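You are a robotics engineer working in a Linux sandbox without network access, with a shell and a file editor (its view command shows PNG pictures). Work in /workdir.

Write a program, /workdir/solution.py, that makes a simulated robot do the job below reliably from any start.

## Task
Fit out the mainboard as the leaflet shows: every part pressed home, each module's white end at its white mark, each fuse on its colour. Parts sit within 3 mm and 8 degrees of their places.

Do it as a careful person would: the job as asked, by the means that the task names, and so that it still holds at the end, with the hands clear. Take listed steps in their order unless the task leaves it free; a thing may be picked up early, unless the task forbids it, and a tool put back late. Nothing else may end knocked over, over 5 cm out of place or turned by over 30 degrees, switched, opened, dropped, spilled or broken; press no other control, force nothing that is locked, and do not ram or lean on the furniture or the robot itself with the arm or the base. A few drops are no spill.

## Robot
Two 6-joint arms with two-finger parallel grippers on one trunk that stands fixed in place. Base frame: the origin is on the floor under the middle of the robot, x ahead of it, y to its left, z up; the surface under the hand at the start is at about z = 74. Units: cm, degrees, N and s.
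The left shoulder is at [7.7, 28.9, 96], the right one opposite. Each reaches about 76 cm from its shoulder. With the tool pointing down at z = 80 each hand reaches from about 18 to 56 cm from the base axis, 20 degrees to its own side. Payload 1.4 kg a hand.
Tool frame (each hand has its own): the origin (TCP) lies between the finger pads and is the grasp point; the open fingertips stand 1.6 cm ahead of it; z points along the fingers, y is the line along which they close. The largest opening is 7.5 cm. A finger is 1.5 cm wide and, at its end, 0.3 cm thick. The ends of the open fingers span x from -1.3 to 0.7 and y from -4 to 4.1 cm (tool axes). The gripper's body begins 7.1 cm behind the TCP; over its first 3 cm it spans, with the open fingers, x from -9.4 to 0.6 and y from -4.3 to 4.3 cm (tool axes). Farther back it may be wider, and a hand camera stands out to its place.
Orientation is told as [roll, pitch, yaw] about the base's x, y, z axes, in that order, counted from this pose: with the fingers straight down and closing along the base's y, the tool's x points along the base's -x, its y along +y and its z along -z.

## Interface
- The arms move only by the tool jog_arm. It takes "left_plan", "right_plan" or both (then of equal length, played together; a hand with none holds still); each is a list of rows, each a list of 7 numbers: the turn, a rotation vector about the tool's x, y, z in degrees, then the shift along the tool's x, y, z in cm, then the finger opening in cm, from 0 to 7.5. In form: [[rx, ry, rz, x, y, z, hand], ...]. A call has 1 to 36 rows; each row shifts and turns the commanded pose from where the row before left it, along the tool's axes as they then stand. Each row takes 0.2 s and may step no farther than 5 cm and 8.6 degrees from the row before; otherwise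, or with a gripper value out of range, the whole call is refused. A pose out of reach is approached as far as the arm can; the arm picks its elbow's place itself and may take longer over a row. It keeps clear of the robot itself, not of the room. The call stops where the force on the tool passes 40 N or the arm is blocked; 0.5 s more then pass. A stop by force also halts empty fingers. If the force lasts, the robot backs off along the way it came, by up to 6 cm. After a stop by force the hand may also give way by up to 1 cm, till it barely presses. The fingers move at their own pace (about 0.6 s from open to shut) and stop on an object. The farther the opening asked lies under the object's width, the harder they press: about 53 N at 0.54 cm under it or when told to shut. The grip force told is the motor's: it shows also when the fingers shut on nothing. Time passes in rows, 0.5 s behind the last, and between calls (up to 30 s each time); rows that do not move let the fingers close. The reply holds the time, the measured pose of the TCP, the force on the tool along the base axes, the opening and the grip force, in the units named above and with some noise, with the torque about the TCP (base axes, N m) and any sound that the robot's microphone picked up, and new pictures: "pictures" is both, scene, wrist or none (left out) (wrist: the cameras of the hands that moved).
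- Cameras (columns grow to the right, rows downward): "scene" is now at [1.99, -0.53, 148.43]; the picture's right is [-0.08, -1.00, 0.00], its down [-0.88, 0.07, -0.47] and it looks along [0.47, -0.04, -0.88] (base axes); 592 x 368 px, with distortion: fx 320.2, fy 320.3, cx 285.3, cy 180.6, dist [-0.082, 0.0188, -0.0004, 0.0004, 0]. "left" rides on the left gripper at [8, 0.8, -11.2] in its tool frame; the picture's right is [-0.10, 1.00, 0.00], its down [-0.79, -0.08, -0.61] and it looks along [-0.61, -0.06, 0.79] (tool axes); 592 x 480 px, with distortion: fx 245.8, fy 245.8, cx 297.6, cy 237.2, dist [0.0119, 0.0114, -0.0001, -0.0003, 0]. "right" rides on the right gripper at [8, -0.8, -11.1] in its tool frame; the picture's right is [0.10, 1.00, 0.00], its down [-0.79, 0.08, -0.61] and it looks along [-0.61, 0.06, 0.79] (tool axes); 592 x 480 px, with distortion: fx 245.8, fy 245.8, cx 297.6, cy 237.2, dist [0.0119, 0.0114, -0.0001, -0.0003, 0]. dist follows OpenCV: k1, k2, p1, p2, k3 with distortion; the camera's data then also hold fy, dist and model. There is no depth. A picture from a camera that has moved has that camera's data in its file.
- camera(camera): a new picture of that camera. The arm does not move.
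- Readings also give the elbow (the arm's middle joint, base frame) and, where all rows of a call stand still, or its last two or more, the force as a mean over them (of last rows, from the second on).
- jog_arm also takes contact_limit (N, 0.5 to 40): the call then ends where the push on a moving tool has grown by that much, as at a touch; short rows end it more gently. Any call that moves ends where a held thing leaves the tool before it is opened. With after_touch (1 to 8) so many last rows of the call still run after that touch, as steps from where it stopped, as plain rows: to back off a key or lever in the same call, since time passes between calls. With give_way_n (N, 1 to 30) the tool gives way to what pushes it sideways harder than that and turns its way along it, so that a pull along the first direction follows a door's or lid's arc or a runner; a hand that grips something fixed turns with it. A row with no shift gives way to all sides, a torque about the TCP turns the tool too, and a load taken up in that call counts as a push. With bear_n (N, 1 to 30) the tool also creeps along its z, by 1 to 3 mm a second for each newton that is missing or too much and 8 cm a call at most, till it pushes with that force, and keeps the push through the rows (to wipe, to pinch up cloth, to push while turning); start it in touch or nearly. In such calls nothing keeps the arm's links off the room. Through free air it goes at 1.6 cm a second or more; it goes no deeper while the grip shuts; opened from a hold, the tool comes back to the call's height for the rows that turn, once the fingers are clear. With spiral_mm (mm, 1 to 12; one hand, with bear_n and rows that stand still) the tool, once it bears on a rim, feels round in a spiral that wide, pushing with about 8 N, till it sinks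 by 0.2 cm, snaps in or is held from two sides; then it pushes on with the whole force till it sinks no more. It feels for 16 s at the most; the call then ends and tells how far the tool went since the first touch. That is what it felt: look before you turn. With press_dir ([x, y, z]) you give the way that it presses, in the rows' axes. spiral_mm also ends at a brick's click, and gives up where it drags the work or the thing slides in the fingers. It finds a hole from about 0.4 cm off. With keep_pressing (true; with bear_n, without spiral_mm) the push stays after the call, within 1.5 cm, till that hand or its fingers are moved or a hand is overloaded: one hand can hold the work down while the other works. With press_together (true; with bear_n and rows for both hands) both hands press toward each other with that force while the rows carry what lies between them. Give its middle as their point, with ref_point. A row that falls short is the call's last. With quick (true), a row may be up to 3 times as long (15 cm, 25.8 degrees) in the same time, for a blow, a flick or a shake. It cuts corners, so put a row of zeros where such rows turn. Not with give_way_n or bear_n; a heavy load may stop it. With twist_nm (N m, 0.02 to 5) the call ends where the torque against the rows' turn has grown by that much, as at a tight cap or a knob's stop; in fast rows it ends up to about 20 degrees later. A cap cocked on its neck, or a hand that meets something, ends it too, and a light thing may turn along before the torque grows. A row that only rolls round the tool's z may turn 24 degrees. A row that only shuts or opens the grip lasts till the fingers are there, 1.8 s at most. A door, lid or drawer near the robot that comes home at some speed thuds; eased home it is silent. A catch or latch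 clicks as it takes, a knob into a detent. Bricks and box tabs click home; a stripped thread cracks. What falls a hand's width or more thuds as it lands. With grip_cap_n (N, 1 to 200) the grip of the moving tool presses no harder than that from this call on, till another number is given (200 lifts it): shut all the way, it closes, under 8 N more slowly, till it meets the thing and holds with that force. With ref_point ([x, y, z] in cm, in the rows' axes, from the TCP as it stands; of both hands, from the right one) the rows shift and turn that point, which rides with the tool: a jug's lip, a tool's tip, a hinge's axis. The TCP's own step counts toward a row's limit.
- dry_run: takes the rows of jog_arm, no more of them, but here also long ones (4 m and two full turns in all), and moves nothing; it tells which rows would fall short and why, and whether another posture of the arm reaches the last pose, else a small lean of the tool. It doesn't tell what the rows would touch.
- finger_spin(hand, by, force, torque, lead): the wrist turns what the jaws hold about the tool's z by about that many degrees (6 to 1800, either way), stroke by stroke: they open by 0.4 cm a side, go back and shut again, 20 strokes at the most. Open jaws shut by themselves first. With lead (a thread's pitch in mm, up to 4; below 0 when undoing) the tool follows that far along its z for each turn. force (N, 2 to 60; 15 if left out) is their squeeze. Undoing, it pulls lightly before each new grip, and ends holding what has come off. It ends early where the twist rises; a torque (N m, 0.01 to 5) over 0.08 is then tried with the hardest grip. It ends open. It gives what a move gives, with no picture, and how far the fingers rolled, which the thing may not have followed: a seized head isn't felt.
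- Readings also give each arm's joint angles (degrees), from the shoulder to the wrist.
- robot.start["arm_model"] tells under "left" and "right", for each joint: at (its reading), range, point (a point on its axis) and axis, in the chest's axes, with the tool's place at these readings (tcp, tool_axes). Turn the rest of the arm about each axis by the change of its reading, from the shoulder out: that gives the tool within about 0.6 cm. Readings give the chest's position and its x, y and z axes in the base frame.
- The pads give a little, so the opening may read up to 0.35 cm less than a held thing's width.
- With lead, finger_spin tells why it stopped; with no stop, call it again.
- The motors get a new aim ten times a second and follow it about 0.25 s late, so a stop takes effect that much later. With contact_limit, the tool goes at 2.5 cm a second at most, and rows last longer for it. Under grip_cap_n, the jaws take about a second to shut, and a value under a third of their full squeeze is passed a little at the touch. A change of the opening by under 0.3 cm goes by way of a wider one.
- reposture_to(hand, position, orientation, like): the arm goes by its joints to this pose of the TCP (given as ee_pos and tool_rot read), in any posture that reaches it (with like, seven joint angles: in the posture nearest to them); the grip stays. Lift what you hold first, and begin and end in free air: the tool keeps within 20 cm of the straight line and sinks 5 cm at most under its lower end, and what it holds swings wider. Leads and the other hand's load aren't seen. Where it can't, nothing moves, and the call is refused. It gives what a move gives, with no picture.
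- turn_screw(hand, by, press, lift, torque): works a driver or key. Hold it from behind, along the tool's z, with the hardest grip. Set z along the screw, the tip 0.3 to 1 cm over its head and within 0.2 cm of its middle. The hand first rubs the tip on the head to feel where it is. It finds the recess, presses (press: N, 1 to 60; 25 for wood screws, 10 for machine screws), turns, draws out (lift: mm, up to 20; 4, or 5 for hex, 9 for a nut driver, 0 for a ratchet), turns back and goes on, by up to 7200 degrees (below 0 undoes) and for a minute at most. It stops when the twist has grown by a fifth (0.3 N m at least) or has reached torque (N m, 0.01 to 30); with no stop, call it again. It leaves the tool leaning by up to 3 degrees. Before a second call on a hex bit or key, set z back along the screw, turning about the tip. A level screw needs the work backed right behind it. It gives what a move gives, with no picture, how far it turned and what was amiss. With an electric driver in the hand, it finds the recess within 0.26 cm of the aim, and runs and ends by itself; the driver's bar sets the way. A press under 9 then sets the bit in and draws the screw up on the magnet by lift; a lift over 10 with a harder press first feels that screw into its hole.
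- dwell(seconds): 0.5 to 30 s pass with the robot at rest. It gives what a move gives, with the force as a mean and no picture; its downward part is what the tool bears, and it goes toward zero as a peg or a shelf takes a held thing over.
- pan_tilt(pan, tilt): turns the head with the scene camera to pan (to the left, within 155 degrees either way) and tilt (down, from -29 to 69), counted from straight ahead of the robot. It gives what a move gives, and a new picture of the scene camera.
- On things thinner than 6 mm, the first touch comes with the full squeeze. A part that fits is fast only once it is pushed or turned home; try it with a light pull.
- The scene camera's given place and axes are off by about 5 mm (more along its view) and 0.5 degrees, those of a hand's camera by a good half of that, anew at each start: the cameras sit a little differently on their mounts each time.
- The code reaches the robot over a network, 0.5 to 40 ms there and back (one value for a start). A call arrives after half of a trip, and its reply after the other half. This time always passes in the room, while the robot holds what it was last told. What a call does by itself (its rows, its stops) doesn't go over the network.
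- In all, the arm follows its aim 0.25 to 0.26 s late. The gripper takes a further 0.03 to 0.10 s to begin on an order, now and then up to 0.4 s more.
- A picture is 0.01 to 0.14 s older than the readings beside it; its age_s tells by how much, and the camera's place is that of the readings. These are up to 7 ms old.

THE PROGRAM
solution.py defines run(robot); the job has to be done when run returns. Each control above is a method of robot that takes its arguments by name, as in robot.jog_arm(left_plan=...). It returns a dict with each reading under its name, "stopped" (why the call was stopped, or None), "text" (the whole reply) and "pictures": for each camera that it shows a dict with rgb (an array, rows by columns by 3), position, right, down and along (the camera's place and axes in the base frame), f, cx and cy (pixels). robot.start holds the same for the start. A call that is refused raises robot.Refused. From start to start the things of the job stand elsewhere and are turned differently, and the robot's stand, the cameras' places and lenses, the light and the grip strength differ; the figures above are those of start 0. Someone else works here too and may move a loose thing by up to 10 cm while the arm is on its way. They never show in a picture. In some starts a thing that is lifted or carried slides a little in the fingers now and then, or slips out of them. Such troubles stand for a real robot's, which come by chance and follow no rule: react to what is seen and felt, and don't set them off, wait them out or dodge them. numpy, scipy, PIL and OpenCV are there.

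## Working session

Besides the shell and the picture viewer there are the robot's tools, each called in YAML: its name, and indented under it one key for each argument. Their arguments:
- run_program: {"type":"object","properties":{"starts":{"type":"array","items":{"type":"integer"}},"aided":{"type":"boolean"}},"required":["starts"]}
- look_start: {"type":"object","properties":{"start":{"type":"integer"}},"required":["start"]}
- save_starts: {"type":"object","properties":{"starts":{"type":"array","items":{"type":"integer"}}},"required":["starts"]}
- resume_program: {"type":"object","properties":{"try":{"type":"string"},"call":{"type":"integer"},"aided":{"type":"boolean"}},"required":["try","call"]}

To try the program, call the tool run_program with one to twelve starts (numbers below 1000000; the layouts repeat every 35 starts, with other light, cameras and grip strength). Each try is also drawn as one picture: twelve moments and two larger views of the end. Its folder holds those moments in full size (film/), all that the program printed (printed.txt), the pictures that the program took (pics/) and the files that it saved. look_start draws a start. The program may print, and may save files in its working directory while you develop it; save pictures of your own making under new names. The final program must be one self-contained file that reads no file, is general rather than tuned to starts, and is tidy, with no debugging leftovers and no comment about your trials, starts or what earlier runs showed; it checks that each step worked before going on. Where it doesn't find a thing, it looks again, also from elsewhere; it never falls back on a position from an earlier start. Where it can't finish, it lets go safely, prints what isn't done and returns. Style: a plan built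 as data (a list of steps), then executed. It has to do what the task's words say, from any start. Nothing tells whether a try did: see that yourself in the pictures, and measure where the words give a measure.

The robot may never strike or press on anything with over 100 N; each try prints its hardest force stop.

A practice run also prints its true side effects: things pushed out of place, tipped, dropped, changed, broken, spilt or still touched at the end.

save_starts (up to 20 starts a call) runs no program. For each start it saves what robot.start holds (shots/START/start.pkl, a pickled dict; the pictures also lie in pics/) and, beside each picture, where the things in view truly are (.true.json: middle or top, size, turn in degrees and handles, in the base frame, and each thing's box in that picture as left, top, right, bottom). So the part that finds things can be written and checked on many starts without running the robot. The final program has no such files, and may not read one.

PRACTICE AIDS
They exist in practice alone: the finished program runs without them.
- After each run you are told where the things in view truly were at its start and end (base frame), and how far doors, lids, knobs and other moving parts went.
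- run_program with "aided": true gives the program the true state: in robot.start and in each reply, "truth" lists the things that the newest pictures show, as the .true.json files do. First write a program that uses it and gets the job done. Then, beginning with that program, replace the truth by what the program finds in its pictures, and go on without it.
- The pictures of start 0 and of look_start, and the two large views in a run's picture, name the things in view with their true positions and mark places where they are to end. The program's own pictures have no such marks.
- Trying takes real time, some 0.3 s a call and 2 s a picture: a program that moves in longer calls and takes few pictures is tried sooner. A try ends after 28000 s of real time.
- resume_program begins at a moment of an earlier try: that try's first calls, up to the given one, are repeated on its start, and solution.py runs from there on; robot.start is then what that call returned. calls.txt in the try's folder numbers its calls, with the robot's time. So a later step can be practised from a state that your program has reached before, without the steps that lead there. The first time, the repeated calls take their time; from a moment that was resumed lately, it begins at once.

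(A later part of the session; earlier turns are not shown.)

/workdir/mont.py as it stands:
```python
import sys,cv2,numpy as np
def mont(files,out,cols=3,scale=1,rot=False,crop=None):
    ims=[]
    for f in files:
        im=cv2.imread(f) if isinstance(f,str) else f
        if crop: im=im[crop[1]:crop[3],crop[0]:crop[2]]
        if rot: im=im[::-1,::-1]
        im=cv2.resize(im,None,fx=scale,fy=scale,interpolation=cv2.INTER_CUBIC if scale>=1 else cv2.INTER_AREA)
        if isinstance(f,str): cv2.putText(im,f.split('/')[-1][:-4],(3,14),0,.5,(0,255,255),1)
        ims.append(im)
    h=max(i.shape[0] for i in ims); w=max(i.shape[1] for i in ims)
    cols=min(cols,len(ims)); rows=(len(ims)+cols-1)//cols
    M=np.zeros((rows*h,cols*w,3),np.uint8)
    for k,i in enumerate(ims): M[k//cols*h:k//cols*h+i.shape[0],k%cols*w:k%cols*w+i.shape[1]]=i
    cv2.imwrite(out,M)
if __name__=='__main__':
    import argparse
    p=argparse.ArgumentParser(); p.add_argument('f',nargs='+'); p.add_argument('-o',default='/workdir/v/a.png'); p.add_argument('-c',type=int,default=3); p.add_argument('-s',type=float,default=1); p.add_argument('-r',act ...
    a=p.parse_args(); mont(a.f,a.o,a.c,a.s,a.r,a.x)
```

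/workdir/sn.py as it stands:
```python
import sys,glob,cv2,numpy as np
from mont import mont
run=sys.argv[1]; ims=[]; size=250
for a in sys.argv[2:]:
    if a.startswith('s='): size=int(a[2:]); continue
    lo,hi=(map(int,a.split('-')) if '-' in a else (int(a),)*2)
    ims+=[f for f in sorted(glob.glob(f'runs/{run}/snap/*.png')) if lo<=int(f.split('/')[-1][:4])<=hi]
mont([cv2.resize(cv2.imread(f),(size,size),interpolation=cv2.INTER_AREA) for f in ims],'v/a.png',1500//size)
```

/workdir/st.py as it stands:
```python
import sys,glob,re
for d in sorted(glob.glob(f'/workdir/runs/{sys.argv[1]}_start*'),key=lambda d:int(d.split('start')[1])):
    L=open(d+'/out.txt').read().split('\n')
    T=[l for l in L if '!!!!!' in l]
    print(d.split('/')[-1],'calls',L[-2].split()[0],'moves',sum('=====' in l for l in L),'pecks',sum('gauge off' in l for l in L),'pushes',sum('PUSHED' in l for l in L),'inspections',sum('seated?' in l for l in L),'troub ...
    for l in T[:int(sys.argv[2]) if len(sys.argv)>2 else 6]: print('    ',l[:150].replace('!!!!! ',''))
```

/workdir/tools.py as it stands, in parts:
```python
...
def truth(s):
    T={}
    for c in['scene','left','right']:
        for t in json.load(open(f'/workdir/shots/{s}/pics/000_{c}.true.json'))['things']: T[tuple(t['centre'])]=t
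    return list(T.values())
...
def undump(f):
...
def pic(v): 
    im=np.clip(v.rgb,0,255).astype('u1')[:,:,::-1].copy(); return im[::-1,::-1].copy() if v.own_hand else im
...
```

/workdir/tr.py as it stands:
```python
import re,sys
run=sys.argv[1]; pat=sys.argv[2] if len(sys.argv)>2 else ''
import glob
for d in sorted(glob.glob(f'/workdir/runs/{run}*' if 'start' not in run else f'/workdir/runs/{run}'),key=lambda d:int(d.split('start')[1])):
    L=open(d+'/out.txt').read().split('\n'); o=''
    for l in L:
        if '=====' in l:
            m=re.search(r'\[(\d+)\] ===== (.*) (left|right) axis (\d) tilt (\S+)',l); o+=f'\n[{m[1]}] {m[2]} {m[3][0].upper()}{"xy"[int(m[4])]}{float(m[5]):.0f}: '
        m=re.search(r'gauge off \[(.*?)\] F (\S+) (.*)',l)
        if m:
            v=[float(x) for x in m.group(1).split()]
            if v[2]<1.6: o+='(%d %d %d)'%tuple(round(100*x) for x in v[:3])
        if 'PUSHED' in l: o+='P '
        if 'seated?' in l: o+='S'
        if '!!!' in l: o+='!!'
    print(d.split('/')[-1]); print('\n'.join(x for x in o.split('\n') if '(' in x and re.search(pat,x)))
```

```bash
cd /workdir; ls runs/031_start2 runs/031_start2/film | head -40; awk -F'[][]' '$2>=485 && $2<=660' runs/031_start2/out.txt | grep -v seed | grep -v '  board' | cut -c1-190 | head -120
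```

```text
runs/031_start2:
calls.txt
film
film.png
log.txt
out.txt
pics
printed.txt
snap
solution.py

runs/031_start2/film:
00_0s.png
01_38s.png
02_98s.png
03_184s.png
04_289s.png
05_419s.png
06_653s.png
07_904s.png
08_1120s.png
09_1315s.png
10_1626s.png
11_1844s.png
[491] seated? relay [0.91 0.9  0.9 ] [-0.05  0.01  0.09  2.51 -2.43 -0.15] ('blue relay', [42.4, 5.0, 76.7], 89.0, 2)
[491] ===== red fuse left axis 0 tilt 10.01 [27.    5.76 73.92] 0.92 (0.8, 0) cost 11.87 stop [35.75 26.8 ]
[494] hover 0.87 [-0.07 -0.26 -0.04 -0.23 -0.04 -0.21] [(0.87, [43.0, -94.0, -101.0])]
[496] look [0.57 0.57] [ 0.    0.03  0.11 -0.45 -0.11  0.41] tips over foot 1.01 F 0.60 off [ 0.18 -0.29  0.97  0.13  0.03 -0.07]
[498] look [0.54 0.54] [ 0.07 -0.05 -0.05 -0.2  -0.31  0.52] tips over foot 0.36 F 7.00 off [-0.01 -0.08  0.32  0.26  0.28 -0.69]
[502]   held [0.17 0.37] 0.37 1 [-0.23  0.   -0.16 -0.09 -0.03  0.16] gap 1.92
[504]   held [0.48 0.36] 0.48 0 [-0.   -0.   -0.   -0.    0.    0.01] gap 1.88
[505] set down 3.60 [-0.24  0.12 -0.52  0.18  0.46  0.07]
[508] ===== red fuse left axis 0 tilt 37.19 [35.51 27.87 74.24] 1.00 (0.8, 0) cost 9.23 stop None
[511] hover 0.96 [-0.09 -0.15 -0.06  0.   -0.23 -8.26] [(0.96, [8.0, 117.0, 128.0])]
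[513] look [0.93 0.92] [-0.04 -0.13 -0.07 -0.41 -0.02 -0.12] tips over foot 1.40 F 1.20 off [-0.1   0.    1.37 -0.    0.56  1.1 ]
[515] look [0.45 0.9 ] [ 0.14 -0.61 -0.12 -0.64 -0.06  1.87] tips over foot 0.01 F 6.50 off [-0.59  0.96 -0.    2.28  1.43 -2.34]
[518] look [0.95 0.95] [-0.05  0.03  0.05 -0.71 -0.5   0.44] tips over foot 0.02 F 3.00 off [ 0.28  0.04 -0.01  1.29  0.22 -0.5 ]
[521] look [0.92 0.92] [ 0.05  0.14  0.   -0.43 -0.39  0.8 ] tips over foot 0.18 F 4.50 off [ 0.08 -0.07  0.15  0.88  0.72 -0.57]
[525]   held [0.4  0.52] 0.52 1 [-0.07  0.01  0.01 -0.03  0.11  0.03] gap 2.01
[528]   held [0.23 0.26] 0.27 6 [-0.75  0.   -0.5   0.03  0.33 -0.06] gap 2.01
[528] gauge off [ 0.61  0.18  3.96  0.58 -0.7   0.26] F 0.30 ('blue relay', [45.7, 5.0, 76.7], 89.0, 0)
[530]   still moving [ 0.14 -0.05 -0.01 -0.   -0.05  0.02]
[531]   held [0.23 0.26] 0.26 1 [ 0.16 -0.02  0.1   0.02  0.93 -0.03] gap 2.01
[531] gauge off [ 0.29 -0.24  0.37  0.55 -0.5   0.27] F 6.20 ('blue relay', [45.7, 5.0, 76.7], 89.0, 0)
[533]   held [0.15 0.24] 0.24 1 [ 0.19 -0.07  0.14 -0.06 -0.31  0.07] gap 2.01
[533] gauge off [-0.34 -0.24  0.16 -0.65 -0.    0.01] F 6.50 ('blue relay', [42.4, 5.0, 76.7], 89.0, 1)
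[535]   still moving [ 0.16 -0.04 -0.01 -0.04 -0.05 -0.03]
[536]   held [0.26 0.27] 0.27 1 [-0.07 -0.   -0.06 -0.05 -0.17  0.06] gap 2.01
[536] gauge off [-0.24 -0.21  0.25 -0.37  0.38 -0.48] F 4.40 ('blue relay', [42.4, 5.0, 76.7], 89.0, 1)
[538]   held [0.28 0.24] 0.28 0 [-0.   -0.   -0.   -0.   -0.    0.01] gap 2.01
[538] gauge off [-0.13 -0.21  0.25 -0.31  0.17 -0.23] F 1.90 ('blue relay', [42.4, 5.0, 76.7], 89.0, 1)
[540]   held [0.19 0.22] 0.22 1 [-0.06 -0.05 -0.04 -0.02 -0.2   0.05] gap 2.01
[540] gauge off [-0.18 -0.21  0.3  -0.42 -0.1  -0.25] F 20.70 ('blue relay', [42.4, 5.0, 76.7], 89.0, 1)
[540] PUSHED red fuse try 3 sink -0.04 z 0.30 near 0.17
[542]   held [0.24 0.25] 0.25 1 [ 0.05  0.    0.03 -0.04 -0.11  0.06] gap 2.01
[542] gauge off [-0.07  0.    0.44 -0.53  0.19 -0.16] F 5.10 ('blue relay', [42.4, 5.0, 76.7], 89.0, 1)
[544]   still moving [ 0.14 -0.05 -0.01 -0.07 -0.06  0.03]
[545]   held [0.26 0.25] 0.26 0 [-0. -0. -0.  0. -0. -0.] gap 2.01
[545] gauge off [-0.05 -0.06  0.38 -0.34 -0.09 -0.03] F 21.90 ('blue relay', [42.4, 5.0, 76.7], 89.0, 2)
[545] PUSHED red fuse try 4 sink 0.05 z 0.38 near 0.10
[547]   held [0.14 0.2 ] 0.20 1 [-0.18 -0.   -0.12  0.04 -0.11 -0.04] gap 2.01
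[547] gauge off [ 0.28 -0.03  0.59  0.24 -0.53  0.22] F 5.40 ('blue relay', [45.7, 5.0, 76.7], 90.0, 0)
[549]   held [0.31 0.23] 0.31 0 [-0.  0. -0.  0. -0. -0.] gap 2.01
[549] gauge off [ 0.12 -0.22  0.42  0.19 -0.22  0.11] F 5.40 ('blue relay', [45.7, 5.0, 76.7], 90.0, 0)
[551]   held [0.32 0.25] 0.32 0 [-0. -0. -0.  0. -0. -0.] gap 2.01
[551] gauge off [ 0.11 -0.18  0.42  0.25 -0.19  0.27] F 24.80 ('blue relay', [42.4, 5.0, 76.7], 89.0, 1)
[551] PUSHED red fuse try 6 sink 0.01 z 0.42 near 0.19
[553]   held [0.31 0.24] 0.31 0 [-0. -0. -0.  0. -0. -0.] gap 2.01
[553] gauge off [-0.02 -0.24  0.4   0.32  0.06  0.14] F 6.20 ('blue relay', [42.4, 5.0, 76.7], 89.0, 1)
[555]   held [0.23 0.24] 0.24 1 [-0.04  0.   -0.02  0.01 -0.89 -0.01] gap 2.01
[555] gauge off [-0.05 -0.2   0.45 -0.53  0.11 -0.05] F 21.50 ('blue relay', [42.4, 5.0, 76.7], 89.0, 1)
[555] PUSHED red fuse try 7 sink -0.04 z 0.45 near 0.17
[557]   held [0.21 0.24] 0.24 1 [-0.09 -0.04 -0.06  0.01 -0.47  0.  ] gap 2.01
[557] gauge off [-0.17 -0.28  0.49 -0.57  0.05 -0.39] F 6.80 ('blue relay', [42.4, 5.0, 76.7], 90.0, 0)
[559]   held [0.14 0.21] 0.21 1 [-0.1   0.01 -0.08 -0.01  0.42  0.01] gap 2.01
[559] gauge off [-0.01 -0.2   0.64  0.42 -0.06 -0.29] F 7.20 ('blue relay', [42.4, 5.0, 76.7], 90.0, 0)
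[561]   held [0.3  0.22] 0.30 0 [-0. -0. -0. -0. -0.  0.] gap 2.01
[561] gauge off [-0.01 -0.2   0.63  0.53  0.07 -0.18] F 23.10 ('blue relay', [42.4, 5.0, 76.7], 90.0, 0)
[561] PUSHED red fuse try 9 sink 0.01 z 0.63 near 0.35
[563]   held [0.17 0.23] 0.23 1 [ 0.16 -0.01  0.12  0.03 -0.84 -0.03] gap 2.01
[563] gauge off [ 0.06 -0.21  0.49 -1.26 -0.29 -0.23] F 6.60 ('blue relay', [45.7, 5.0, 76.7], 90.0, 0)
[565]   still moving [ 0.17 -0.02  0.01 -0.06 -0.1   0.07]
[566]   held [0.31 0.26] 0.31 0 [-0.  0.  0.  0. -0. -0.] gap 2.01
[566] gauge off [ 0.07 -0.19  0.48 -1.27 -0.24 -0.09] F 24.20 ('blue relay', [42.4, 5.0, 76.7], 90.0, 0)
[566] PUSHED red fuse try 10 sink 0.00 z 0.48 near 0.22
[568]   still moving [ 0.16 -0.04 -0.02 -0.1  -0.07  0.06]
[569]   held [0.11 0.14] 0.16 6 [-0.41  0.02 -0.31  0.01  1.47 -0.01] gap 2.01
[569] gauge off [ 0.06 -0.2   0.92  1.84 -0.14 -0.19] F 4.80 ('blue relay', [45.7, 5.0, 76.7], 90.0, 0)
[569] !!!!! red fuse the red fuse does not enter its socket
[572] set down 4.80 [-0.09  0.13 -0.38  0.42 -0.05 -0.06]
[575] scan 5 cover [0.96 1.   1.   1.  ]
[585] racks [] []
[585] scan 11 cover [0.27 0.58 0.96 1.  ]
[608] racks [0.83 0.71 0.18 0.05] [[29.6, 17.6], [29.9, 16.8]]
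[608] ===== red fuse left axis 0 tilt -13.63 [35.66 27.22 74.16] 0.92 (0.8, 0) cost 12.25 stop [ 30.07 -17.14]
[611] hover 0.90 [ 0.09  0.02 -0.22  0.94 -0.08 -0.45] [(0.9, [9.0, 118.0, 129.0])]
[613]   still moving [ 0.14 -0.08  0.02 -0.03 -0.08 -0.05]
[614] look [0.87 0.87] [-0.04 -0.08 -0.1   0.59 -0.48  0.34] tips over foot 1.25 F 0.40 off [ 0.18 -0.17  1.2  -1.15  0.47 -0.58]
[616] look [0.89 0.89] [-0.05 -0.08 -0.12  0.32 -0.27 -0.09] tips over foot 0.21 F 6.90 off [ 0.04  0.04  0.15 -0.38  0.39 -0.3 ]
[620]   held [0.69 0.84] 0.84 1 [-0.02  0.05 -0.04  0.05 -0.63 -0.27] gap 1.78
[622]   held [0.63 0.58] 0.63 0 [ 0.    0.    0.    0.    0.01 -0.01] gap 1.78
[623] set down 7.70 [ 0.   -0.06  0.2   0.23  0.02  0.24]
[626] ===== red fuse right axis 0 tilt 37.19 [ 29.75 -16.31  74.24] 1.00 (0.8, 0) cost 9.23 stop None
[629] hover 0.95 [0.14 0.51 0.06 0.09 0.   1.96] [(0.95, [21.0, -110.0, -120.0])]
[631] look [0.96 0.96] [-0.03  0.07 -0.08  0.21  0.03  0.3 ] tips over foot 1.32 F 1.30 off [-0.19 -0.09  1.29 -0.68  0.23 -0.81]
[633]   still moving [-0.11  0.1  -0.04 -0.08  0.08 -0.11]
[634] look [0.96 0.96] [-0.03  0.02  0.01 -0.19 -0.14  0.07] tips over foot -0.07 F 5.10 off [ 0.05  0.16 -0.09  0.23  0.34  0.37]
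[638]   held [0.43 0.91] 0.91 1 [ 0.17  0.01  0.28  0.06  1.52 -0.09] gap 1.81
[640]   held [0.49 0.47] 0.49 0 [ 0.   -0.    0.    0.01  0.   -0.01] gap 1.81
[640] gauge off [ 0.41  0.03  3.12 -0.11 -0.32  0.46] F 0.00 ('red fuse', [44.4, 1.0, 79.7], 91.0, 1)
[642]   held [0.35 0.27] 0.35 0 [ 0.   -0.    0.    0.01  0.   -0.01] gap 1.81
[642] gauge off [ 0.2  -0.02  0.63  1.06 -0.69 -0.15] F 5.30 ('red fuse', [44.2, 1.0, 77.2], 90.0, 2)
[644]   held [0.34 0.26] 0.34 0 [-0. -0. -0.  0.  0. -0.] gap 1.81
[644] gauge off [-0.04  0.03  0.47  0.35 -0.12 -0.04] F 4.10 ('red fuse', [44.0, 1.1, 77.0], 90.0, 1)
[646]   held [0.35 0.34] 0.35 0 [-0. -0. -0.  0. -0. -0.] gap 1.81
[646] gauge off [-0.04  0.05 -0.01  0.31 -0.5  -0.09] F 19.60 ('red fuse', [44.0, 1.1, 76.5], 90.0, 1)
[646] PUSHED red fuse try 1 sink 0.48 z -0.01 near 0.04
[655] seated? red fuse [0.5 0.5 0.5] [-0.07 -0.01  0.05  2.42  0.9   0.24] ('red fuse', [44.0, 1.1, 76.6], 90.0, 0)
[655] ===== blue fuse left axis 0 tilt -8.76 [26.84 -7.71 74.22] 0.98 (0.8, 0) cost 11.50 stop [36.07 26.86]
[659] hover 0.92 [-0.09 -0.14  0.09  0.81 -1.17 -0.69] [(0.92, [21.0, 111.0, 120.0]), (0.92, [21.0, 111.0, 120.0]), (0.92, [22.0, 112.0, 119.0])]
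```

```bash
cd /workdir; python3 -c "
from tools import *
for t in truth(2): print(t['name'],t['centre'],t['size'],t['yaw'],t['tilt'])
"; cat runs/031_start2/printed.txt | head -40
```

```text
processor module [54.9, 25.4, 74.7] [1.8, 4.4, 1.4] 24.0 0
screen module [60.1, 23.1, 74.7] [2.8, 2.8, 1.4] -166.0 0
driver module [31.7, 6.9, 75.1] [1.5, 2.1, 2.3] -7.0 0
driver module [30.5, 26.4, 75.1] [1.5, 2.1, 2.3] -104.0 0
driver module [49.3, 24.1, 75.1] [1.5, 2.1, 2.3] 56.0 0
driver module [39.3, 27.7, 75.1] [1.5, 2.1, 2.3] -111.0 0
driver module [41.8, 20.4, 75.1] [1.5, 2.1, 2.3] 2.0 0
blue relay [37.3, -5.3, 75.1] [1.9, 1.5, 2.2] 68.0 0
blue relay [60.8, -11.0, 75.1] [1.9, 1.5, 2.2] 120.0 0
red fuse [27.1, 5.1, 74.2] [0.6, 1.9, 1.9] 139.0 87
blue fuse [26.5, -8.1, 74.2] [0.6, 1.9, 1.9] 68.0 87
yellow fuse [30.7, 18.4, 74.6] [0.6, 1.9, 1.9] -109.0 87
terminal plug [52.9, -6.5, 75.0] [2.1, 1.3, 2.0] -29.0 0
terminal plug [31.9, -2.4, 75.0] [2.1, 1.3, 2.0] -103.0 0
terminal plug [60.2, -0.5, 75.0] [2.1, 1.3, 2.0] -125.0 0
terminal plug [34.3, -11.6, 75.0] [2.1, 1.3, 2.0] -117.0 0
processor module: the processor module is no longer where it was
relay 1: the relay does not enter its socket
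relay 1: the relay does not enter its socket
red fuse: the red fuse does not enter its socket
yellow fuse: the yellow fuse is not between the fingers
yellow fuse: the yellow fuse is no longer where it was
giving up on the yellow fuse
Not done: yellow fuse, terminal plug 1, terminal plug 2, terminal plug 3, terminal plug 4, terminal plug 5
```

```bash
cd /workdir; ls runs/031_start2/snap | awk -F_ '$1>=505 && $1<=530' | tr '\n' ' '; python3 - <<'E'
from tools import *
ims=[]
for f in ['0511_hover','0521_look','0525_held','0528_gauge']:
    d=undump(f'runs/031_start2/snap/{f}.pkl'); v=d[1]; ims.append(pic(v))
ims.append(cv2.resize(cv2.imread('runs/031_start2/film/07_904s.png'),(592,480))); ims.append(cv2.resize(cv2.imread('runs/031_start2/film/08_1120s.png'),(592,480)))
mont(ims,'v/a.png',3)
E
```

```text
0511_166.png 0511_hover.pkl 0513_167.png 0513_look.pkl 0515_168.png 0515_look.pkl 0518_169.png 0518_look.pkl 0521_170.png 0521_look.pkl 0525_171.png 0525_held.pkl 0528_172.png 0528_gauge.pkl 
```

View /workdir/v/a.png

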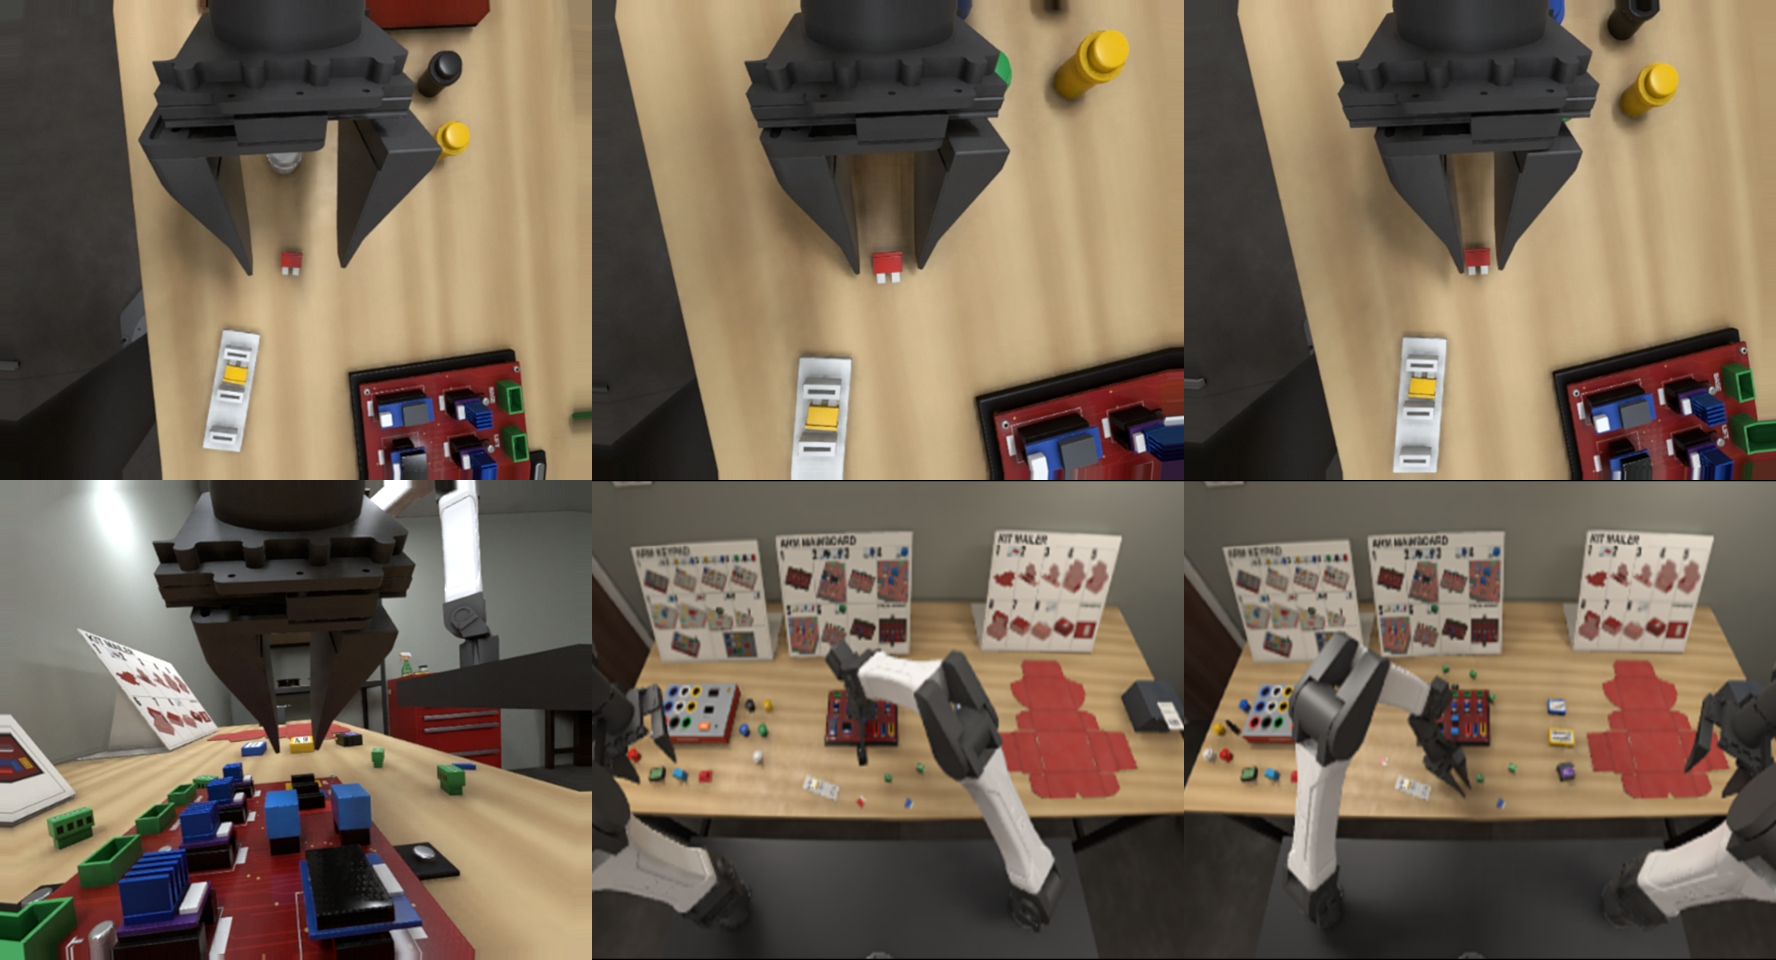

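```bash
cd /workdir; python3 tr.py 031 | cut -c1-330 | head -130; python3 st.py 031 12 | cut -c1-150
```

```text
031_start0
[49] screen module Rx-36: (-58 27 11)(-42 27 12)(29 -10 70)(18 -26 70)(15 -28 67)P (4 -30 71)(3 -31 67)P (-43 -81 -9)(25 -9 70)(6 -5 56)(3 -4 3)P S
[91] processor module Ly-16: (28 -20 76)(-18 1 61)(-18 2 36)P SS
[126] driver module 1 Ly-23: (31 5 76)(-35 56 -6)(18 18 76)(-3 12 74)(-15 -1 10)P S
[158] driver module 2 Ry-4: (26 8 74)(-9 -1 56)(-12 0 9)P S
[201] driver module 3 Ry-6: (14 11 79)(-16 0 58)(-15 0 14)P S
[242] driver module 4 Ry-6: (12 -4 79)(9 1 78)(8 0 75)P (-15 0 58)(-14 -1 13)P S
[271] driver module 5 Ry-48: (-24 -1 54)(-16 0 4)P S
[297] relay 1 Ry-7: (-6 -2 32)(-7 -1 30)P (25 2 17)(22 1 -19)P S
[323] relay 2 Ry-5: (19 0 21)(25 0 -29)P S
[371] red fuse Rx-43: (1 -23 79)(-9 0 79)P (-46 -58 -4)(32 6 78)(14 4 77)(3 2 70)P (-7 14 77)(-9 17 11)P (0 4 77)(-10 6 70)P (-26 -60 -6)(26 -1 75)(8 10 77)(-53 -66 -5)(27 -17 73)(4 5 61)!!
[444] red fuse Rx-44: (11 -16 79)(-13 14 16)P (-20 -44 15)(16 13 76)(-37 -58 -8)(39 22 74)(6 2 75)(-11 11 13)P (-2 10 67)(-4 8 58)(-14 -21 76)(-24 -21 72)P (-35 -64 -10)(-5 -36 11)(2 -37 11)!!
[506] red fuse Rx-43: (-2 0 49)(-11 -1 9)P SS
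[572] blue fuse Rx-44: (8 -1 63)(6 2 56)P (-41 -73 -26)(20 -3 59)(15 -11 60)(-4 -69 -35)P (-40 -57 -28)(25 -1 57)(11 1 58)(10 -7 58)(7 -3 52)P (-41 -55 -30)(29 -1 56)(10 5 56)(5 17 40)!!
[656] blue fuse Rx-43: (14 0 51)(6 0 18)P SS
[713] yellow fuse Rx-43: (-8 -8 54)(-15 -7 17)P S
[738] terminal plug 1 Ry-24: (9 -6 56)(8 -2 -8)P S
[760] terminal plug 2 Ry-18: (10 2 47)(9 -1 5)P S
[796] terminal plug 3 Ry-13: (-32 -1 72)(-36 -2 68)P (6 23 72)(5 2 53)(3 0 -2)P S
[824] terminal plug 4 Rx12: (-6 -5 51)(-6 -6 -9)P S
[846] terminal plug 5 Rx-24: (-4 4 64)(-4 11 40)P (-4 19 55)(-5 15 40)P (-4 14 52)(-4 12 40)P (-4 5 63)(-4 11 40)P SS
031_start2
[49] screen module Ly-30: (23 -21 71)(-16 0 54)(-16 0 18)P S
[88] processor module Ly5: (5 4 69)(3 3 53)P (10 -20 88)(11 5 72)(5 5 58)P (-19 2 68)(-17 3 42)P SS
[134] driver module 1 Ly-5: (5 0 73)(-11 1 8)P S
[158] driver module 2 Ly-5: (10 -2 76)(11 -3 73)P (8 -10 76)(8 -9 73)P (-9 0 52)(-11 1 11)P S
[189] driver module 3 Ry-30: (26 10 73)(0 -16 71)(-15 0 3)P S
[231] driver module 4 Ly-18: (-2 -2 49)(-7 -1 2)P S
[269] driver module 5 Ry-18: (-4 -1 49)(-10 0 2)P S
[292] relay 1 Ly-12: (8 41 -14)(33 19 12)(16 17 12)(-10 20 13)(-3 0 11)(-4 0 9)P (-6 0 11)(-7 0 9)P (3 -9 12)(1 -8 9)P (-13 -6 11)(-14 -5 9)P (-12 -5 11)(-13 -3 9)P (-6 -9 11)(-6 -8 9)P (-10 -5 11)(-10 -5 9)P (-11 0 11)(-12 0 9)P !!
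[358] relay 1 Ly-6: (-18 -4 24)(-16 -5 22)P (-9 -8 26)(-9 -8 24)P (13 -20 30)(12 -7 24)(13 -6 22)P (-5 5 25)(-4 3 23)P (-12 5 26)(-12 4 23)P (4 -6 24)(5 -5 22)P (7 1 24)(7 1 22)P (-2 4 25)(-2 3 23)P (-19 6 26)(-18 5 24)P (-1 -4 25)(0 -3 22)P (-4 0 25)(-3 0 23)P !!
[431] relay 1 Ry-24: (19 1 23)(21 1 -11)P SS
[465] relay 2 Ry-31: (0 5 48)(-1 5 45)P (26 1 21)(26 1 -12)P S
[508] red fuse Lx37: (29 -24 37)(-34 -24 16)(-24 -21 25)(-13 -21 25)(-18 -21 30)P (-7 0 44)(-5 -6 38)P (28 -3 59)(12 -22 42)(11 -18 42)P (-2 -24 40)(-5 -20 45)P (-17 -28 49)(-1 -20 64)(-1 -20 63)P (6 -21 49)(7 -19 48)P (6 -20 92)!!
[626] red fuse Rx37: (20 -2 63)(-4 3 47)(-4 5 -1)P S
[679] blue fuse Lx37: (21 0 58)(-26 -37 5)(-35 -35 5)(-6 -26 70)(24 -61 42)P (15 9 57)(-5 7 6)P S
031_start3
[66] screen module Lx-17: (1 -2 30)(1 -2 -6)P S
[88] processor module Ly-16: (3 -20 73)(-10 1 64)(-14 1 24)P SS
[121] driver module 1 Ly-23: (45 -10 69)(-5 0 46)(-6 -1 0)P S
[146] driver module 2 Ly-23: (3 0 61)(-8 1 0)P S
[169] driver module 3 Ly-29: (4 0 39)(-1 0 -6)P S
[209] driver module 4 Ry-30: (27 3 70)(-11 -3 48)(-13 -2 5)P S
[251] driver module 5 Ry-30: (6 3 50)(2 3 -3)P S
[276] relay 1 Ly-24: (33 -2 31)(22 0 -17)P SS
[310] relay 2 Rx-42: (26 26 59)(-2 15 34)(-3 17 0)P SS
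[368] red fuse Rx-43: (-33 -65 -23)(6 -27 -7)(38 25 48)(-5 25 40)(-10 21 36)(-11 -7 54)(-13 -61 -28)P (-52 -61 -27)(24 14 49)(12 18 48)(-2 21 37)(0 21 43)(-8 19 35)!!
[426] red fuse Rx-44: (27 -1 52)(18 7 56)(-31 -62 -23)(28 11 54)(-4 23 42)(-3 -1 52)(-3 -1 46)P (-39 -60 -22)(25 0 52)(2 -5 52)(4 0 46)P (-3 20 39)(-5 16 -12)P SS
[480] blue fuse Rx-44: (6 6 41)(-2 7 -3)P SS
[529] yellow fuse Rx-43: (-1 -2 64)(-9 -2 28)P S
[553] terminal plug 1 Ly-31: (29 -36 64)(25 1 42)(25 1 4)P SS
[588] terminal plug 2 Ly-36: (16 3 48)(16 3 10)P SS
[621] terminal plug 3 Ly-42: (-4 29 74)(22 0 47)(22 -1 -4)P S
[665] terminal plug 4 Ry-36: (18 -3 54)(18 -3 -6)P S
[709] terminal plug 5 Ry-24: (18 -3 46)(17 -3 -10)P S
031_start11
[49] screen module Lx-11: (14 -13 41)(8 -12 37)P (17 -37 52)(1 -15 40)(-8 -15 -13)P S
[78] processor module Lx-10: (-15 -31 6)(-15 -30 3)P (14 -17 66)(11 5 62)(-2 4 2)P S
[106] driver module 1 Ry-16: (31 6 73)(-3 -23 74)(-5 -1 65)(-13 0 8)P SS
[160] driver module 2 Ry-12: (-6 0 50)(-12 0 3)P S
[199] driver module 3 Ry-6: (13 2 81)(-14 0 69)(-15 0 17)P S
[243] driver module 4 Ry-6: (8 4 80)(10 5 77)P (7 1 80)(8 1 77)P (-31 -8 81)(-31 -8 77)P (-30 -9 80)(-31 -8 77)P (-33 -5 79)(-33 -5 75)P (-35 -7 78)(-36 -6 75)P (-31 -8 77)(-31 -7 74)P (-27 -2 76)(-28 -2 74)P (-32 -4 76)(-31 -4 72)P (-36 -2 75)(-36 -2 72)P (-34 -1 75)(-34 -1 72)P (-35 1 75)(-35 0 72)P !!
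[319] driver module 4 Ry-17: (-10 -1 59)(-16 0 8)P S
[357] driver module 5 Ry-6: (17 0 79)(0 -1 79)(-15 0 12)P S
[383] relay 1 Rx18: (-20 8 38)(-4 10 28)(-1 9 -22)P S
[407] relay 2 Ry7: (2 1 23)(1 1 20)P (-7 -4 22)(-8 -4 20)P (-10 -3 23)(-11 -4 20)P (-7 1 22)(-9 0 21)P (-9 2 23)(-11 2 21)P (-14 -2 23)(-15 -3 20)P (-17 -5 22)(-18 -5 20)P (-4 -5 22)(-5 -5 20)P (-9 10 23)(-10 9 21)P (-10 -9 22)(-11 -9 20)P (-9 -8 22)(-11 -8 20)P (-9 3 22)(-10 3 21)P !!
[482] relay 2 Ry-12: (5 -22 21)(-21 -45 -16)(25 0 18)(34 0 -38)P S
[714] red fuse Lx37: (30 -4 63)(3 2 53)(-4 1 2)P S
[759] blue fuse Rx-43: (8 6 73)(-16 22 18)P (-32 -66 -7)(12 -28 18)(17 -26 18)(25 23 70)(-7 27 58)(-25 -53 -9)(-1 -23 16)(-6 -43 -18)P (10 -20 18)(3 -20 5)P (1 -25 16)(-3 -44 -18)P (3 -23 16)(-1 -42 -18)P (8 -22 18)(0 -21 5)P !!
[832] blue fuse Rx-44: (21 -6 70)(-1 0 57)(-8 21 10)P (-35 -71 -7)(3 -49 -14)(20 -28 9)(36 18 69)(-1 21 54)(-37 -61 -13)(4 -36 8)(36 24 66)(14 -4 69)(4 -2 69)(-1 -61 -20)P !!
[892] blue fuse Rx-44: (2 -4 45)(-7 18 2)P (-31 -62 -13)(-19 -62 -14)(40 8 63)(26 15 64)(-46 -71 -21)(35 0 62)(1 20 46)(0 4 63)(-1 -5 64)(-4 -1 60)P (2 5 43)(-5 4 -2)P S
[946] yellow fuse Ry-1: (-7 3 64)(-6 2 61)P (23 -6 59)(23 -6 57)P (-1 -3 60)(-1 -3 59)P (-11 -8 59)(-11 -8 58)P (14 0 59)(15 0 59)P (17 -2 58)(17 -2 58)P (-26 -8 58)(-26 -8 57)P (-9 -7 58)(-9 -7 57)P (5 1 58)(6 1 57)P (-13 -4 56)(-13 -4 56)P (30 13 56)(30 13 56)P (23 5 56)(23 5 55)P !!
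031_start17
[49] screen module Lx-7: (9 6 61)(3 7 5)P S
[94] processor module Lx-0: (1 9 59)(-2 8 6)P S
[119] driver module 1 Ly-12: (20 6 75)(-8 2 55)(-12 1 9)P S
[143] driver module 2 Ly-11: (17 -9 75)(-10 2 55)(-12 1 11)P S
[184] driver module 3 Ly-18: (14 -20 77)(-13 -1 52)(-14 -1 8)P SS
[238] driver module 4 Ry-18: (29 -5 72)(-20 -32 15)(-1 0 71)(-12 1 8)P S
[284] driver module 5 Ry-12: (-7 0 52)(-10 0 7)P S
[308] relay 1 Rx-12: (8 3 42)(8 4 39)P (13 35 41)(14 35 39)P (-6 25 20)(-6 24 -18)P SSS!!SS!!
[631] relay 2 Ly-6: (-15 -1 19)(-15 0 16)P (-10 9 18)(-11 9 16)P (-8 3 19)(-9 4 16)P (-11 3 18)(-12 4 16)P (-20 5 18)(-21 6 16)P (-15 -4 18)(-16 -3 16)P (-16 0 18)(-17 2 16)P (-19 4 18)(-20 6 16)P (-8 3 18)(-8 5 16)P (-12 9 18)(-12 9 16)P (-16 8 18)(-17 8 16)P (-9 6 18)(-10 8 16)P !!
031_start22
[49] screen module Lx-12: (5 4 56)(1 4 2)P S
[72] processor module Ly-3: (18 -18 86)(-10 2 74)(-18 2 20)P S
[96] driver module 1 Ly7: (-5 2 67)(-9 2 12)P S
[119] driver module 2 Ly1: (8 -5 81)(10 -6 77)P (3 -9 81)(5 -8 78)P (-10 1 58)(-12 1 14)P S
[150] driver module 3 Ly0: (11 -5 83)(-13 2 61)(-13 2 18)P S
[174] driver module 4 Ry-42: (-19 -42 -14)(57 20 69)(-56 -41 -13)(31 26 68)(-62 -39 -13)(24 23 68)(-44 -32 -14)(36 33 67)(-49 -25 -14)(35 29 67)(-44 -22 -15)(38 35 67)!!
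[229] driver module 4 Ry-6: (-6 -8 17)(-11 -17 -10)P (-9 26 59)(-10 26 55)(-18 5 76)(-19 4 73)P (-30 -51 -8)(-13 -38 -7)(36 11 75)(-24 -36 -8)(18 17 75)(2 11 76)(-9 25 9)P (-11 13 55)(6 15 70)(4 13 67)P !!
[288] driver module 4 Ly-5: (33 12 78)(-3 2 74)(-11 2 13)P S
[329] driver module 5 Ly-6: (-18 8 64)(-19 6 22)P S
[351] relay 1 Ry-6: (0 19 26)(-3 8 31)(-1 7 28)P (11 -29 -25)(30 -24 -26)(55 14 32)(46 4 31)(48 2 29)P (47 6 33)(48 2 28)P (26 -13 -26)(41 11 31)(40 10 28)P (33 0 31)(27 -25 -33)P S!!
[409] relay 1 Ly1: (8 1 46)(6 1 1)P S
[432] relay 2 Ry-0: (15 13 43)(10 28 -16)P (11 28 -9)(11 29 4)(11 29 3)(-25 -14 -14)(-9 -13 -13)(10 10 44)(11 10 41)P (12 8 44)(13 7 41)P (15 6 44)(16 6 41)P (1 -11 -12)(18 9 43)(19 9 41)P (15 4 44)(17 4 41)P !!
[497] relay 2 Ry-1: (-6 2 35)(-5 2 32)P (11 27 23)(1 9 36)(3 9 32)P (17 6 36)(19 5 33)P (8 -13 -22)(4 -16 -22)(14 9 35)(16 8 32)P (8 5 35)(9 5 32)P (4 19 31)(-3 19 31)(-5 19 31)(-10 11 35)(-8 10 32)P !!
[560] relay 2 Ly-13: (20 1 26)(22 1 -21)P S
031_start0 calls [892] moves 29 pecks 129 pushes 35 inspections 21 troubles 7
     [428] red fuse the red fuse does not enter its socket
     [490] red fuse the red fuse does not enter its socket
     [544] blue fuse the blue fuse is not between the fingers
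     [561] blue fuse the blue fuse is not between the fingers
     [624] blue fuse the blue fuse does not enter its socket
     [646] blue fuse the blue fuse is no longer where it was
     [786] terminal plug 3 the terminal plug is no longer where it was
031_start2 calls [893] moves 25 pecks 116 pushes 42 inspections 13 troubles 6
     [78] processor module the processor module is no longer where it was
     [344] relay 1 the relay does not enter its socket
     [415] relay 1 the relay does not enter its socket
     [569] red fuse the red fuse does not enter its socket
     [879] yellow fuse the yellow fuse is not between the fingers
     [893] yellow fuse the yellow fuse is no longer where it was
031_start3 calls [734] moves 26 pecks 82 pushes 20 inspections 24 troubles 1
     [410] red fuse the red fuse does not enter its socket
031_start11 calls [1144] moves 43 pecks 168 pushes 59 inspections 12 troubles 17
     [305] driver module 4 the driver module does not enter its socket
     [466] relay 2 the relay does not enter its socket
     [530] red fuse the red fuse is not between the fingers
     [547] red fuse the red fuse is not between the fingers
     [564] red fuse the red fuse is not between the fingers
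     [581] red fuse the red fuse is not between the fingers
     [598] red fuse the red fuse is not between the fingers
     [615] red fuse the red fuse is not between the fingers
     [634] red fuse the red fuse is not between the fingers
     [653] red fuse the red fuse is not between the fingers
     [670] red fuse the red fuse is not between the fingers
     [687] red fuse the red fuse is not between the fingers
031_start17 calls [693] moves 21 pecks 58 pushes 22 inspections 17 troubles 7
     [372] relay 2 the relay is not in its socket
     [438] relay 2 the relay is not in its socket
     [451] relay 2 the relay is no longer where it was
     [503] relay 2 the relay is not in its socket
     [536] relay 2 the relay is not in its socket
     [611] relay 2 the left hand fell short
     [690] relay 2 the relay does not enter its socket
031_start22 calls [894] moves 29 pecks 118 pushes 32 inspections 12 troubles 16
     [213] driver module 4 the driver module does not enter its socket
     [272] driver module 4 the driver module does not enter its socket
     [400] sits wrongly [ 0.09 -0.49 -0.09  2.02 -1.52  1.33]
     [481] relay 2 the relay does not enter its socket
     [544] relay 2 the relay does not enter its socket
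     [596] red fuse the red fuse is not in the hand
     [616] red fuse the left hand cannot reach that far
     [634] red fuse the left hand cannot reach that far
     [660] red fuse the left hand cannot reach that far
     [678] red fuse the left hand cannot reach that far
     [698] red fuse the left hand cannot reach that far
     [720] red fuse the left hand cannot reach that far
```

```bash
cd /workdir; awk -F'[][]' '$2>=940 && $2<=1144' runs/031_start11/out.txt | grep -v seed | grep -v '  board' | grep -v 'still mov' | cut -c1-170 | head -90; python3 sn.py 031_start11 946-966 s=300
```

```text
[942] seated? blue fuse [0.67 0.67] [-0.07  0.02  0.07 -2.31  0.43 -0.21] ('blue fuse', [39.0, -11.2, 76.6], 90.0, 1)
[942] ===== yellow fuse right axis 0 tilt 3.65 [30.96 -4.15 75.35] 0.91 (0.8, 0) cost 1.43 stop None
[944] hover 0.92 [-0.51  0.1   0.29  8.84  7.82  4.18] [(0.92, [-13.0, 8.0, -179.0]), (0.89, [3.0, 8.0, 1.0]), (0.8, [173.0, -0.0, -7.0]), (0.79, [171.0, 4.0, -13.0])]
[944] ===== yellow fuse right axis 1 tilt 2.17 [30.58 -4.19 75.63] 0.91 (0.8, 0) cost 1.96 stop None
[946] hover 0.91 [  0.78   0.08  -0.79  10.86 -10.15 174.27] [(0.91, [1.0, -1.0, -4.0]), (0.89, [8.0, -2.0, 176.0])]
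[946] ===== yellow fuse right axis 1 tilt -0.84 [31.2  -4.05 74.86] 0.91 (0.8, 0) cost 1.57 stop None
[948] hover 0.84 [ 0.11  0.15 -0.31  2.96 -1.08 -0.54] [(0.84, [-3.0, -7.0, 175.0]), (0.81, [6.0, -2.0, -3.0]), (0.68, [-130.0, -22.0, -99.0]), (0.67, [10.0, -62.0, -5.0]
[950] look [0.76 0.78] [ 0.08 -0.05  0.1  -0.87 -0.29  2.28] tips over foot 2.85 F 0.80 off [ 0.12  0.17  1.84  0.65 -0.19 -2.38]
[952] look [0.8 0.8] [-0.04  0.01  0.09 -0.42 -0.14  1.64] tips over foot 1.04 F 1.50 off [ 0.04 -0.02  0.03  0.91 -0.03 -1.96]
[955]   held [0.3 0.6] 0.60 1 [ 0.12  0.07 -0.11  0.19  0.1  -0.02] gap 0.77
[957]   held [0.69 0.66] 0.69 0 [ 0.    0.   -0.    0.02 -0.   -0.  ] gap 0.77
[957] gauge off [ 0.02  0.19  3.24  0.11 -0.46 -0.09] F -0.10 ('yellow fuse', [38.6, -13.4, 80.4], -90.0, 3)
[959]   held [0.67 0.6 ] 0.67 0 [ 0.   -0.    0.   -0.01 -0.   -0.  ] gap 0.77
[959] gauge off [-0.07  0.03  0.64  0.3  -0.05  0.17] F 6.70 ('yellow fuse', [38.6, -13.6, 77.8], -89.0, 3)
[961]   held [0.66 0.59] 0.66 0 [ 0.   -0.    0.   -0.02 -0.   -0.01] gap 0.77
[961] gauge off [-0.06  0.02  0.61  0.31  0.08  0.17] F 24.20 ('yellow fuse', [38.6, -13.6, 77.8], -90.0, 2)
[961] PUSHED yellow fuse try 0 sink 0.03 z 0.61 near 0.12
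[963]   held [0.67 0.61] 0.67 0 [ 0.   -0.    0.   -0.02 -0.   -0.01] gap 0.77
[963] gauge off [ 0.23 -0.06  0.59 -0.01 -0.08 -0.07] F 6.60 ('yellow fuse', [38.9, -13.6, 77.7], -90.0, 2)
[965]   held [0.66 0.62] 0.66 0 [ 0.   -0.    0.   -0.02 -0.   -0.01] gap 0.77
[965] gauge off [ 0.23 -0.06  0.57  0.03 -0.18 -0.05] F 24.50 ('yellow fuse', [38.9, -13.6, 77.7], -90.0, 2)
[965] PUSHED yellow fuse try 1 sink 0.02 z 0.57 near 0.35
[967]   held [0.63 0.6 ] 0.63 0 [ 0.   -0.    0.   -0.02 -0.   -0.01] gap 0.77
[967] gauge off [-0.01 -0.03  0.6   0.03 -0.27 -0.17] F 5.10 ('yellow fuse', [38.6, -13.6, 77.7], -90.0, 2)
[969]   held [0.63 0.61] 0.63 0 [ 0.   -0.    0.   -0.02 -0.   -0.01] gap 0.77
[969] gauge off [-0.01 -0.03  0.59  0.03 -0.44 -0.12] F 24.10 ('yellow fuse', [38.6, -13.6, 77.7], -90.0, 1)
[969] PUSHED yellow fuse try 2 sink 0.01 z 0.59 near 0.15
[971]   held [0.6  0.55] 0.60 0 [ 0.   -0.    0.   -0.02 -0.   -0.  ] gap 0.77
[971] gauge off [-0.11 -0.08  0.59 -0.13 -0.21 -0.01] F 7.70 ('yellow fuse', [38.5, -13.6, 77.7], -90.0, 1)
[973]   held [0.62 0.55] 0.62 0 [ 0.   -0.    0.   -0.02 -0.   -0.  ] gap 0.77
[973] gauge off [-0.11 -0.08  0.58 -0.03 -0.45 -0.  ] F 23.70 ('yellow fuse', [38.5, -13.7, 77.7], -90.0, 1)
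[973] PUSHED yellow fuse try 3 sink 0.02 z 0.58 near 0.08
[975]   held [0.66 0.62] 0.66 0 [ 0.   -0.    0.   -0.02 -0.   -0.  ] gap 0.77
[975] gauge off [ 0.14  0.    0.59 -0.1  -0.    0.16] F 7.00 ('yellow fuse', [38.8, -13.6, 77.7], -90.0, 1)
[977]   held [0.66 0.63] 0.66 0 [ 0.   -0.    0.   -0.03 -0.   -0.  ] gap 0.77
[977] gauge off [ 0.15 -0.    0.59 -0.08 -0.06  0.2 ] F 24.20 ('yellow fuse', [38.8, -13.6, 77.7], -90.0, 1)
[977] PUSHED yellow fuse try 4 sink 0.00 z 0.59 near 0.28
[979]   held [0.66 0.62] 0.66 0 [ 0.   -0.    0.   -0.02 -0.   -0.01] gap 0.77
[979] gauge off [ 0.17 -0.02  0.58  0.03  0.39 -0.18] F 7.30 ('yellow fuse', [38.8, -13.6, 77.7], -90.0, 2)
[981]   held [0.67 0.64] 0.67 0 [ 0.   -0.    0.   -0.02 -0.   -0.  ] gap 0.77
[981] gauge off [ 0.17 -0.02  0.58  0.09  0.11 -0.13] F 24.30 ('yellow fuse', [38.8, -13.6, 77.7], -90.0, 1)
[981] PUSHED yellow fuse try 5 sink 0.00 z 0.58 near 0.29
[983]   held [0.64 0.57] 0.64 0 [ 0.   -0.    0.   -0.02 -0.   -0.  ] gap 0.77
[983] gauge off [-0.26 -0.08  0.58  0.2  -0.19  0.2 ] F 6.60 ('yellow fuse', [38.4, -13.7, 77.7], -90.0, 1)
[985]   held [0.64 0.58] 0.64 0 [ 0.   -0.    0.   -0.01 -0.    0.  ] gap 0.77
[985] gauge off [-0.26 -0.08  0.57  0.18 -0.3   0.18] F 24.00 ('yellow fuse', [38.4, -13.6, 77.7], -90.0, 1)
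[985] PUSHED yellow fuse try 6 sink 0.01 z 0.57 near 0.12
[987]   held [0.63 0.58] 0.63 0 [ 0.   -0.    0.   -0.01 -0.   -0.  ] gap 0.77
[987] gauge off [-0.09 -0.07  0.58 -0.2   0.13 -0.01] F 7.50 ('yellow fuse', [38.5, -13.6, 77.7], -90.0, 1)
[989]   held [0.61 0.56] 0.61 0 [ 0.   -0.    0.   -0.01 -0.   -0.  ] gap 0.77
[989] gauge off [-0.09 -0.07  0.57 -0.15 -0.11  0.02] F 24.80 ('yellow fuse', [38.5, -13.6, 77.7], -90.0, 1)
[989] PUSHED yellow fuse try 7 sink 0.01 z 0.57 near 0.09
[991]   held [0.67 0.63] 0.67 0 [ 0.   -0.    0.   -0.02 -0.   -0.  ] gap 0.77
[991] gauge off [ 0.05  0.01  0.58 -0.12  0.24  0.12] F 7.90 ('yellow fuse', [38.7, -13.5, 77.7], -90.0, 1)
[993]   held [0.68 0.64] 0.68 0 [ 0.   -0.    0.   -0.01 -0.    0.  ] gap 0.77
[993] gauge off [ 0.06  0.01  0.57 -0.11  0.14  0.12] F 25.60 ('yellow fuse', [38.7, -13.5, 77.7], -90.0, 1)
[993] PUSHED yellow fuse try 8 sink 0.01 z 0.57 near 0.19
[995]   held [0.68 0.64] 0.68 0 [ 0.   -0.    0.   -0.01 -0.    0.  ] gap 0.77
[995] gauge off [-0.13 -0.04  0.56 -0.02 -0.15  0.05] F 7.50 ('yellow fuse', [38.5, -13.6, 77.7], -90.0, 0)
[997]   held [0.68 0.62] 0.68 0 [ 0.   -0.    0.   -0.01 -0.    0.  ] gap 0.77
[997] gauge off [-0.13 -0.04  0.56 -0.04 -0.2   0.  ] F 26.00 ('yellow fuse', [38.5, -13.6, 77.7], -90.0, 0)
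[997] PUSHED yellow fuse try 9 sink 0.00 z 0.56 near 0.04
[999]   held [0.7  0.66] 0.70 0 [ 0. -0.  0. -0.  0.  0.] gap 0.77
[999] gauge off [0.3  0.13 0.56 0.07 0.05 0.06] F 7.70 ('yellow fuse', [38.9, -13.4, 77.7], -90.0, 0)
[1001]   held [0.69 0.64] 0.69 0 [ 0. -0.  0. -0. -0.  0.] gap 0.77
[1001] gauge off [ 0.3   0.13  0.56  0.1  -0.08  0.06] F 26.70 ('yellow fuse', [38.9, -13.4, 77.7], -90.0, 0)
[1001] PUSHED yellow fuse try 10 sink 0.00 z 0.56 near 0.42
[1003]   held [0.69 0.62] 0.69 0 [ 0.   -0.    0.   -0.01  0.    0.  ] gap 0.77
[1003] gauge off [0.23 0.05 0.56 0.12 0.07 0.03] F 7.70 ('yellow fuse', [38.9, -13.5, 77.7], -90.0, 0)
[1005]   held [0.68 0.62] 0.68 0 [ 0. -0.  0. -0.  0.  0.] gap 0.77
[1005] gauge off [0.23 0.05 0.55 0.13 0.01 0.03] F 25.40 ('yellow fuse', [38.9, -13.5, 77.7], -90.0, 0)
[1005] PUSHED yellow fuse try 11 sink 0.01 z 0.55 near 0.33
[1005] !!!!! yellow fuse the yellow fuse does not enter its socket
[1008] set down 15.10 [ 0.57  0.83  3.03  4.61 -1.76 -0.84]
[1011]   halt [-0.53 -0.97 -3.97 -4.59  1.91  1.31]
[1012] scan 4 cover [0.79 0.9  1.   1.  ]
[1021] racks [0.26 0.9  0.85 0.91] [[47.9, 10.8], [47.8, 10.7], [48.0, 11.1]]
[1021] scan 3 cover [0.98 1.   1.   1.  ]
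[1027] racks [0.85 0.92 0.95] [[48.0, 10.8], [48.0, 11.0], [47.9, 10.9]]
[1027] scan 3 cover [0.93 0.97 1.   1.  ]
[1033] racks [0.91 0.44 0.86] [[47.9, 10.9], [47.3, 11.2], [48.0, 11.0]]
[1033] scan 3 cover [0.92 0.94 1.   1.  ]
[1039] racks [0.93 0.93 0.9 ] [[48.0, 10.8], [47.9, 10.8], [47.9, 10.8]]
[1039] scan 3 cover [1. 1. 1. 1.]
[1045] racks [0.88 0.89 0.94] [[47.9, 11.0], [48.0, 10.8], [47.9, 10.9]]
[1045] scan 4 cover [1. 1. 1. 1.]
[1053] racks [0.88 0.4  0.98 0.41] [[47.9, 10.4], [47.9, 10.9], [47.4, 11.2]]
[1053] scan 3 cover [0.93 0.96 1.   1.  ]
[1059] racks [0.93 0.92 0.86] [[47.9, 10.6], [48.1, 10.9], [47.9, 10.9]]
[1059] scan 4 cover [1. 1. 1. 1.]
```

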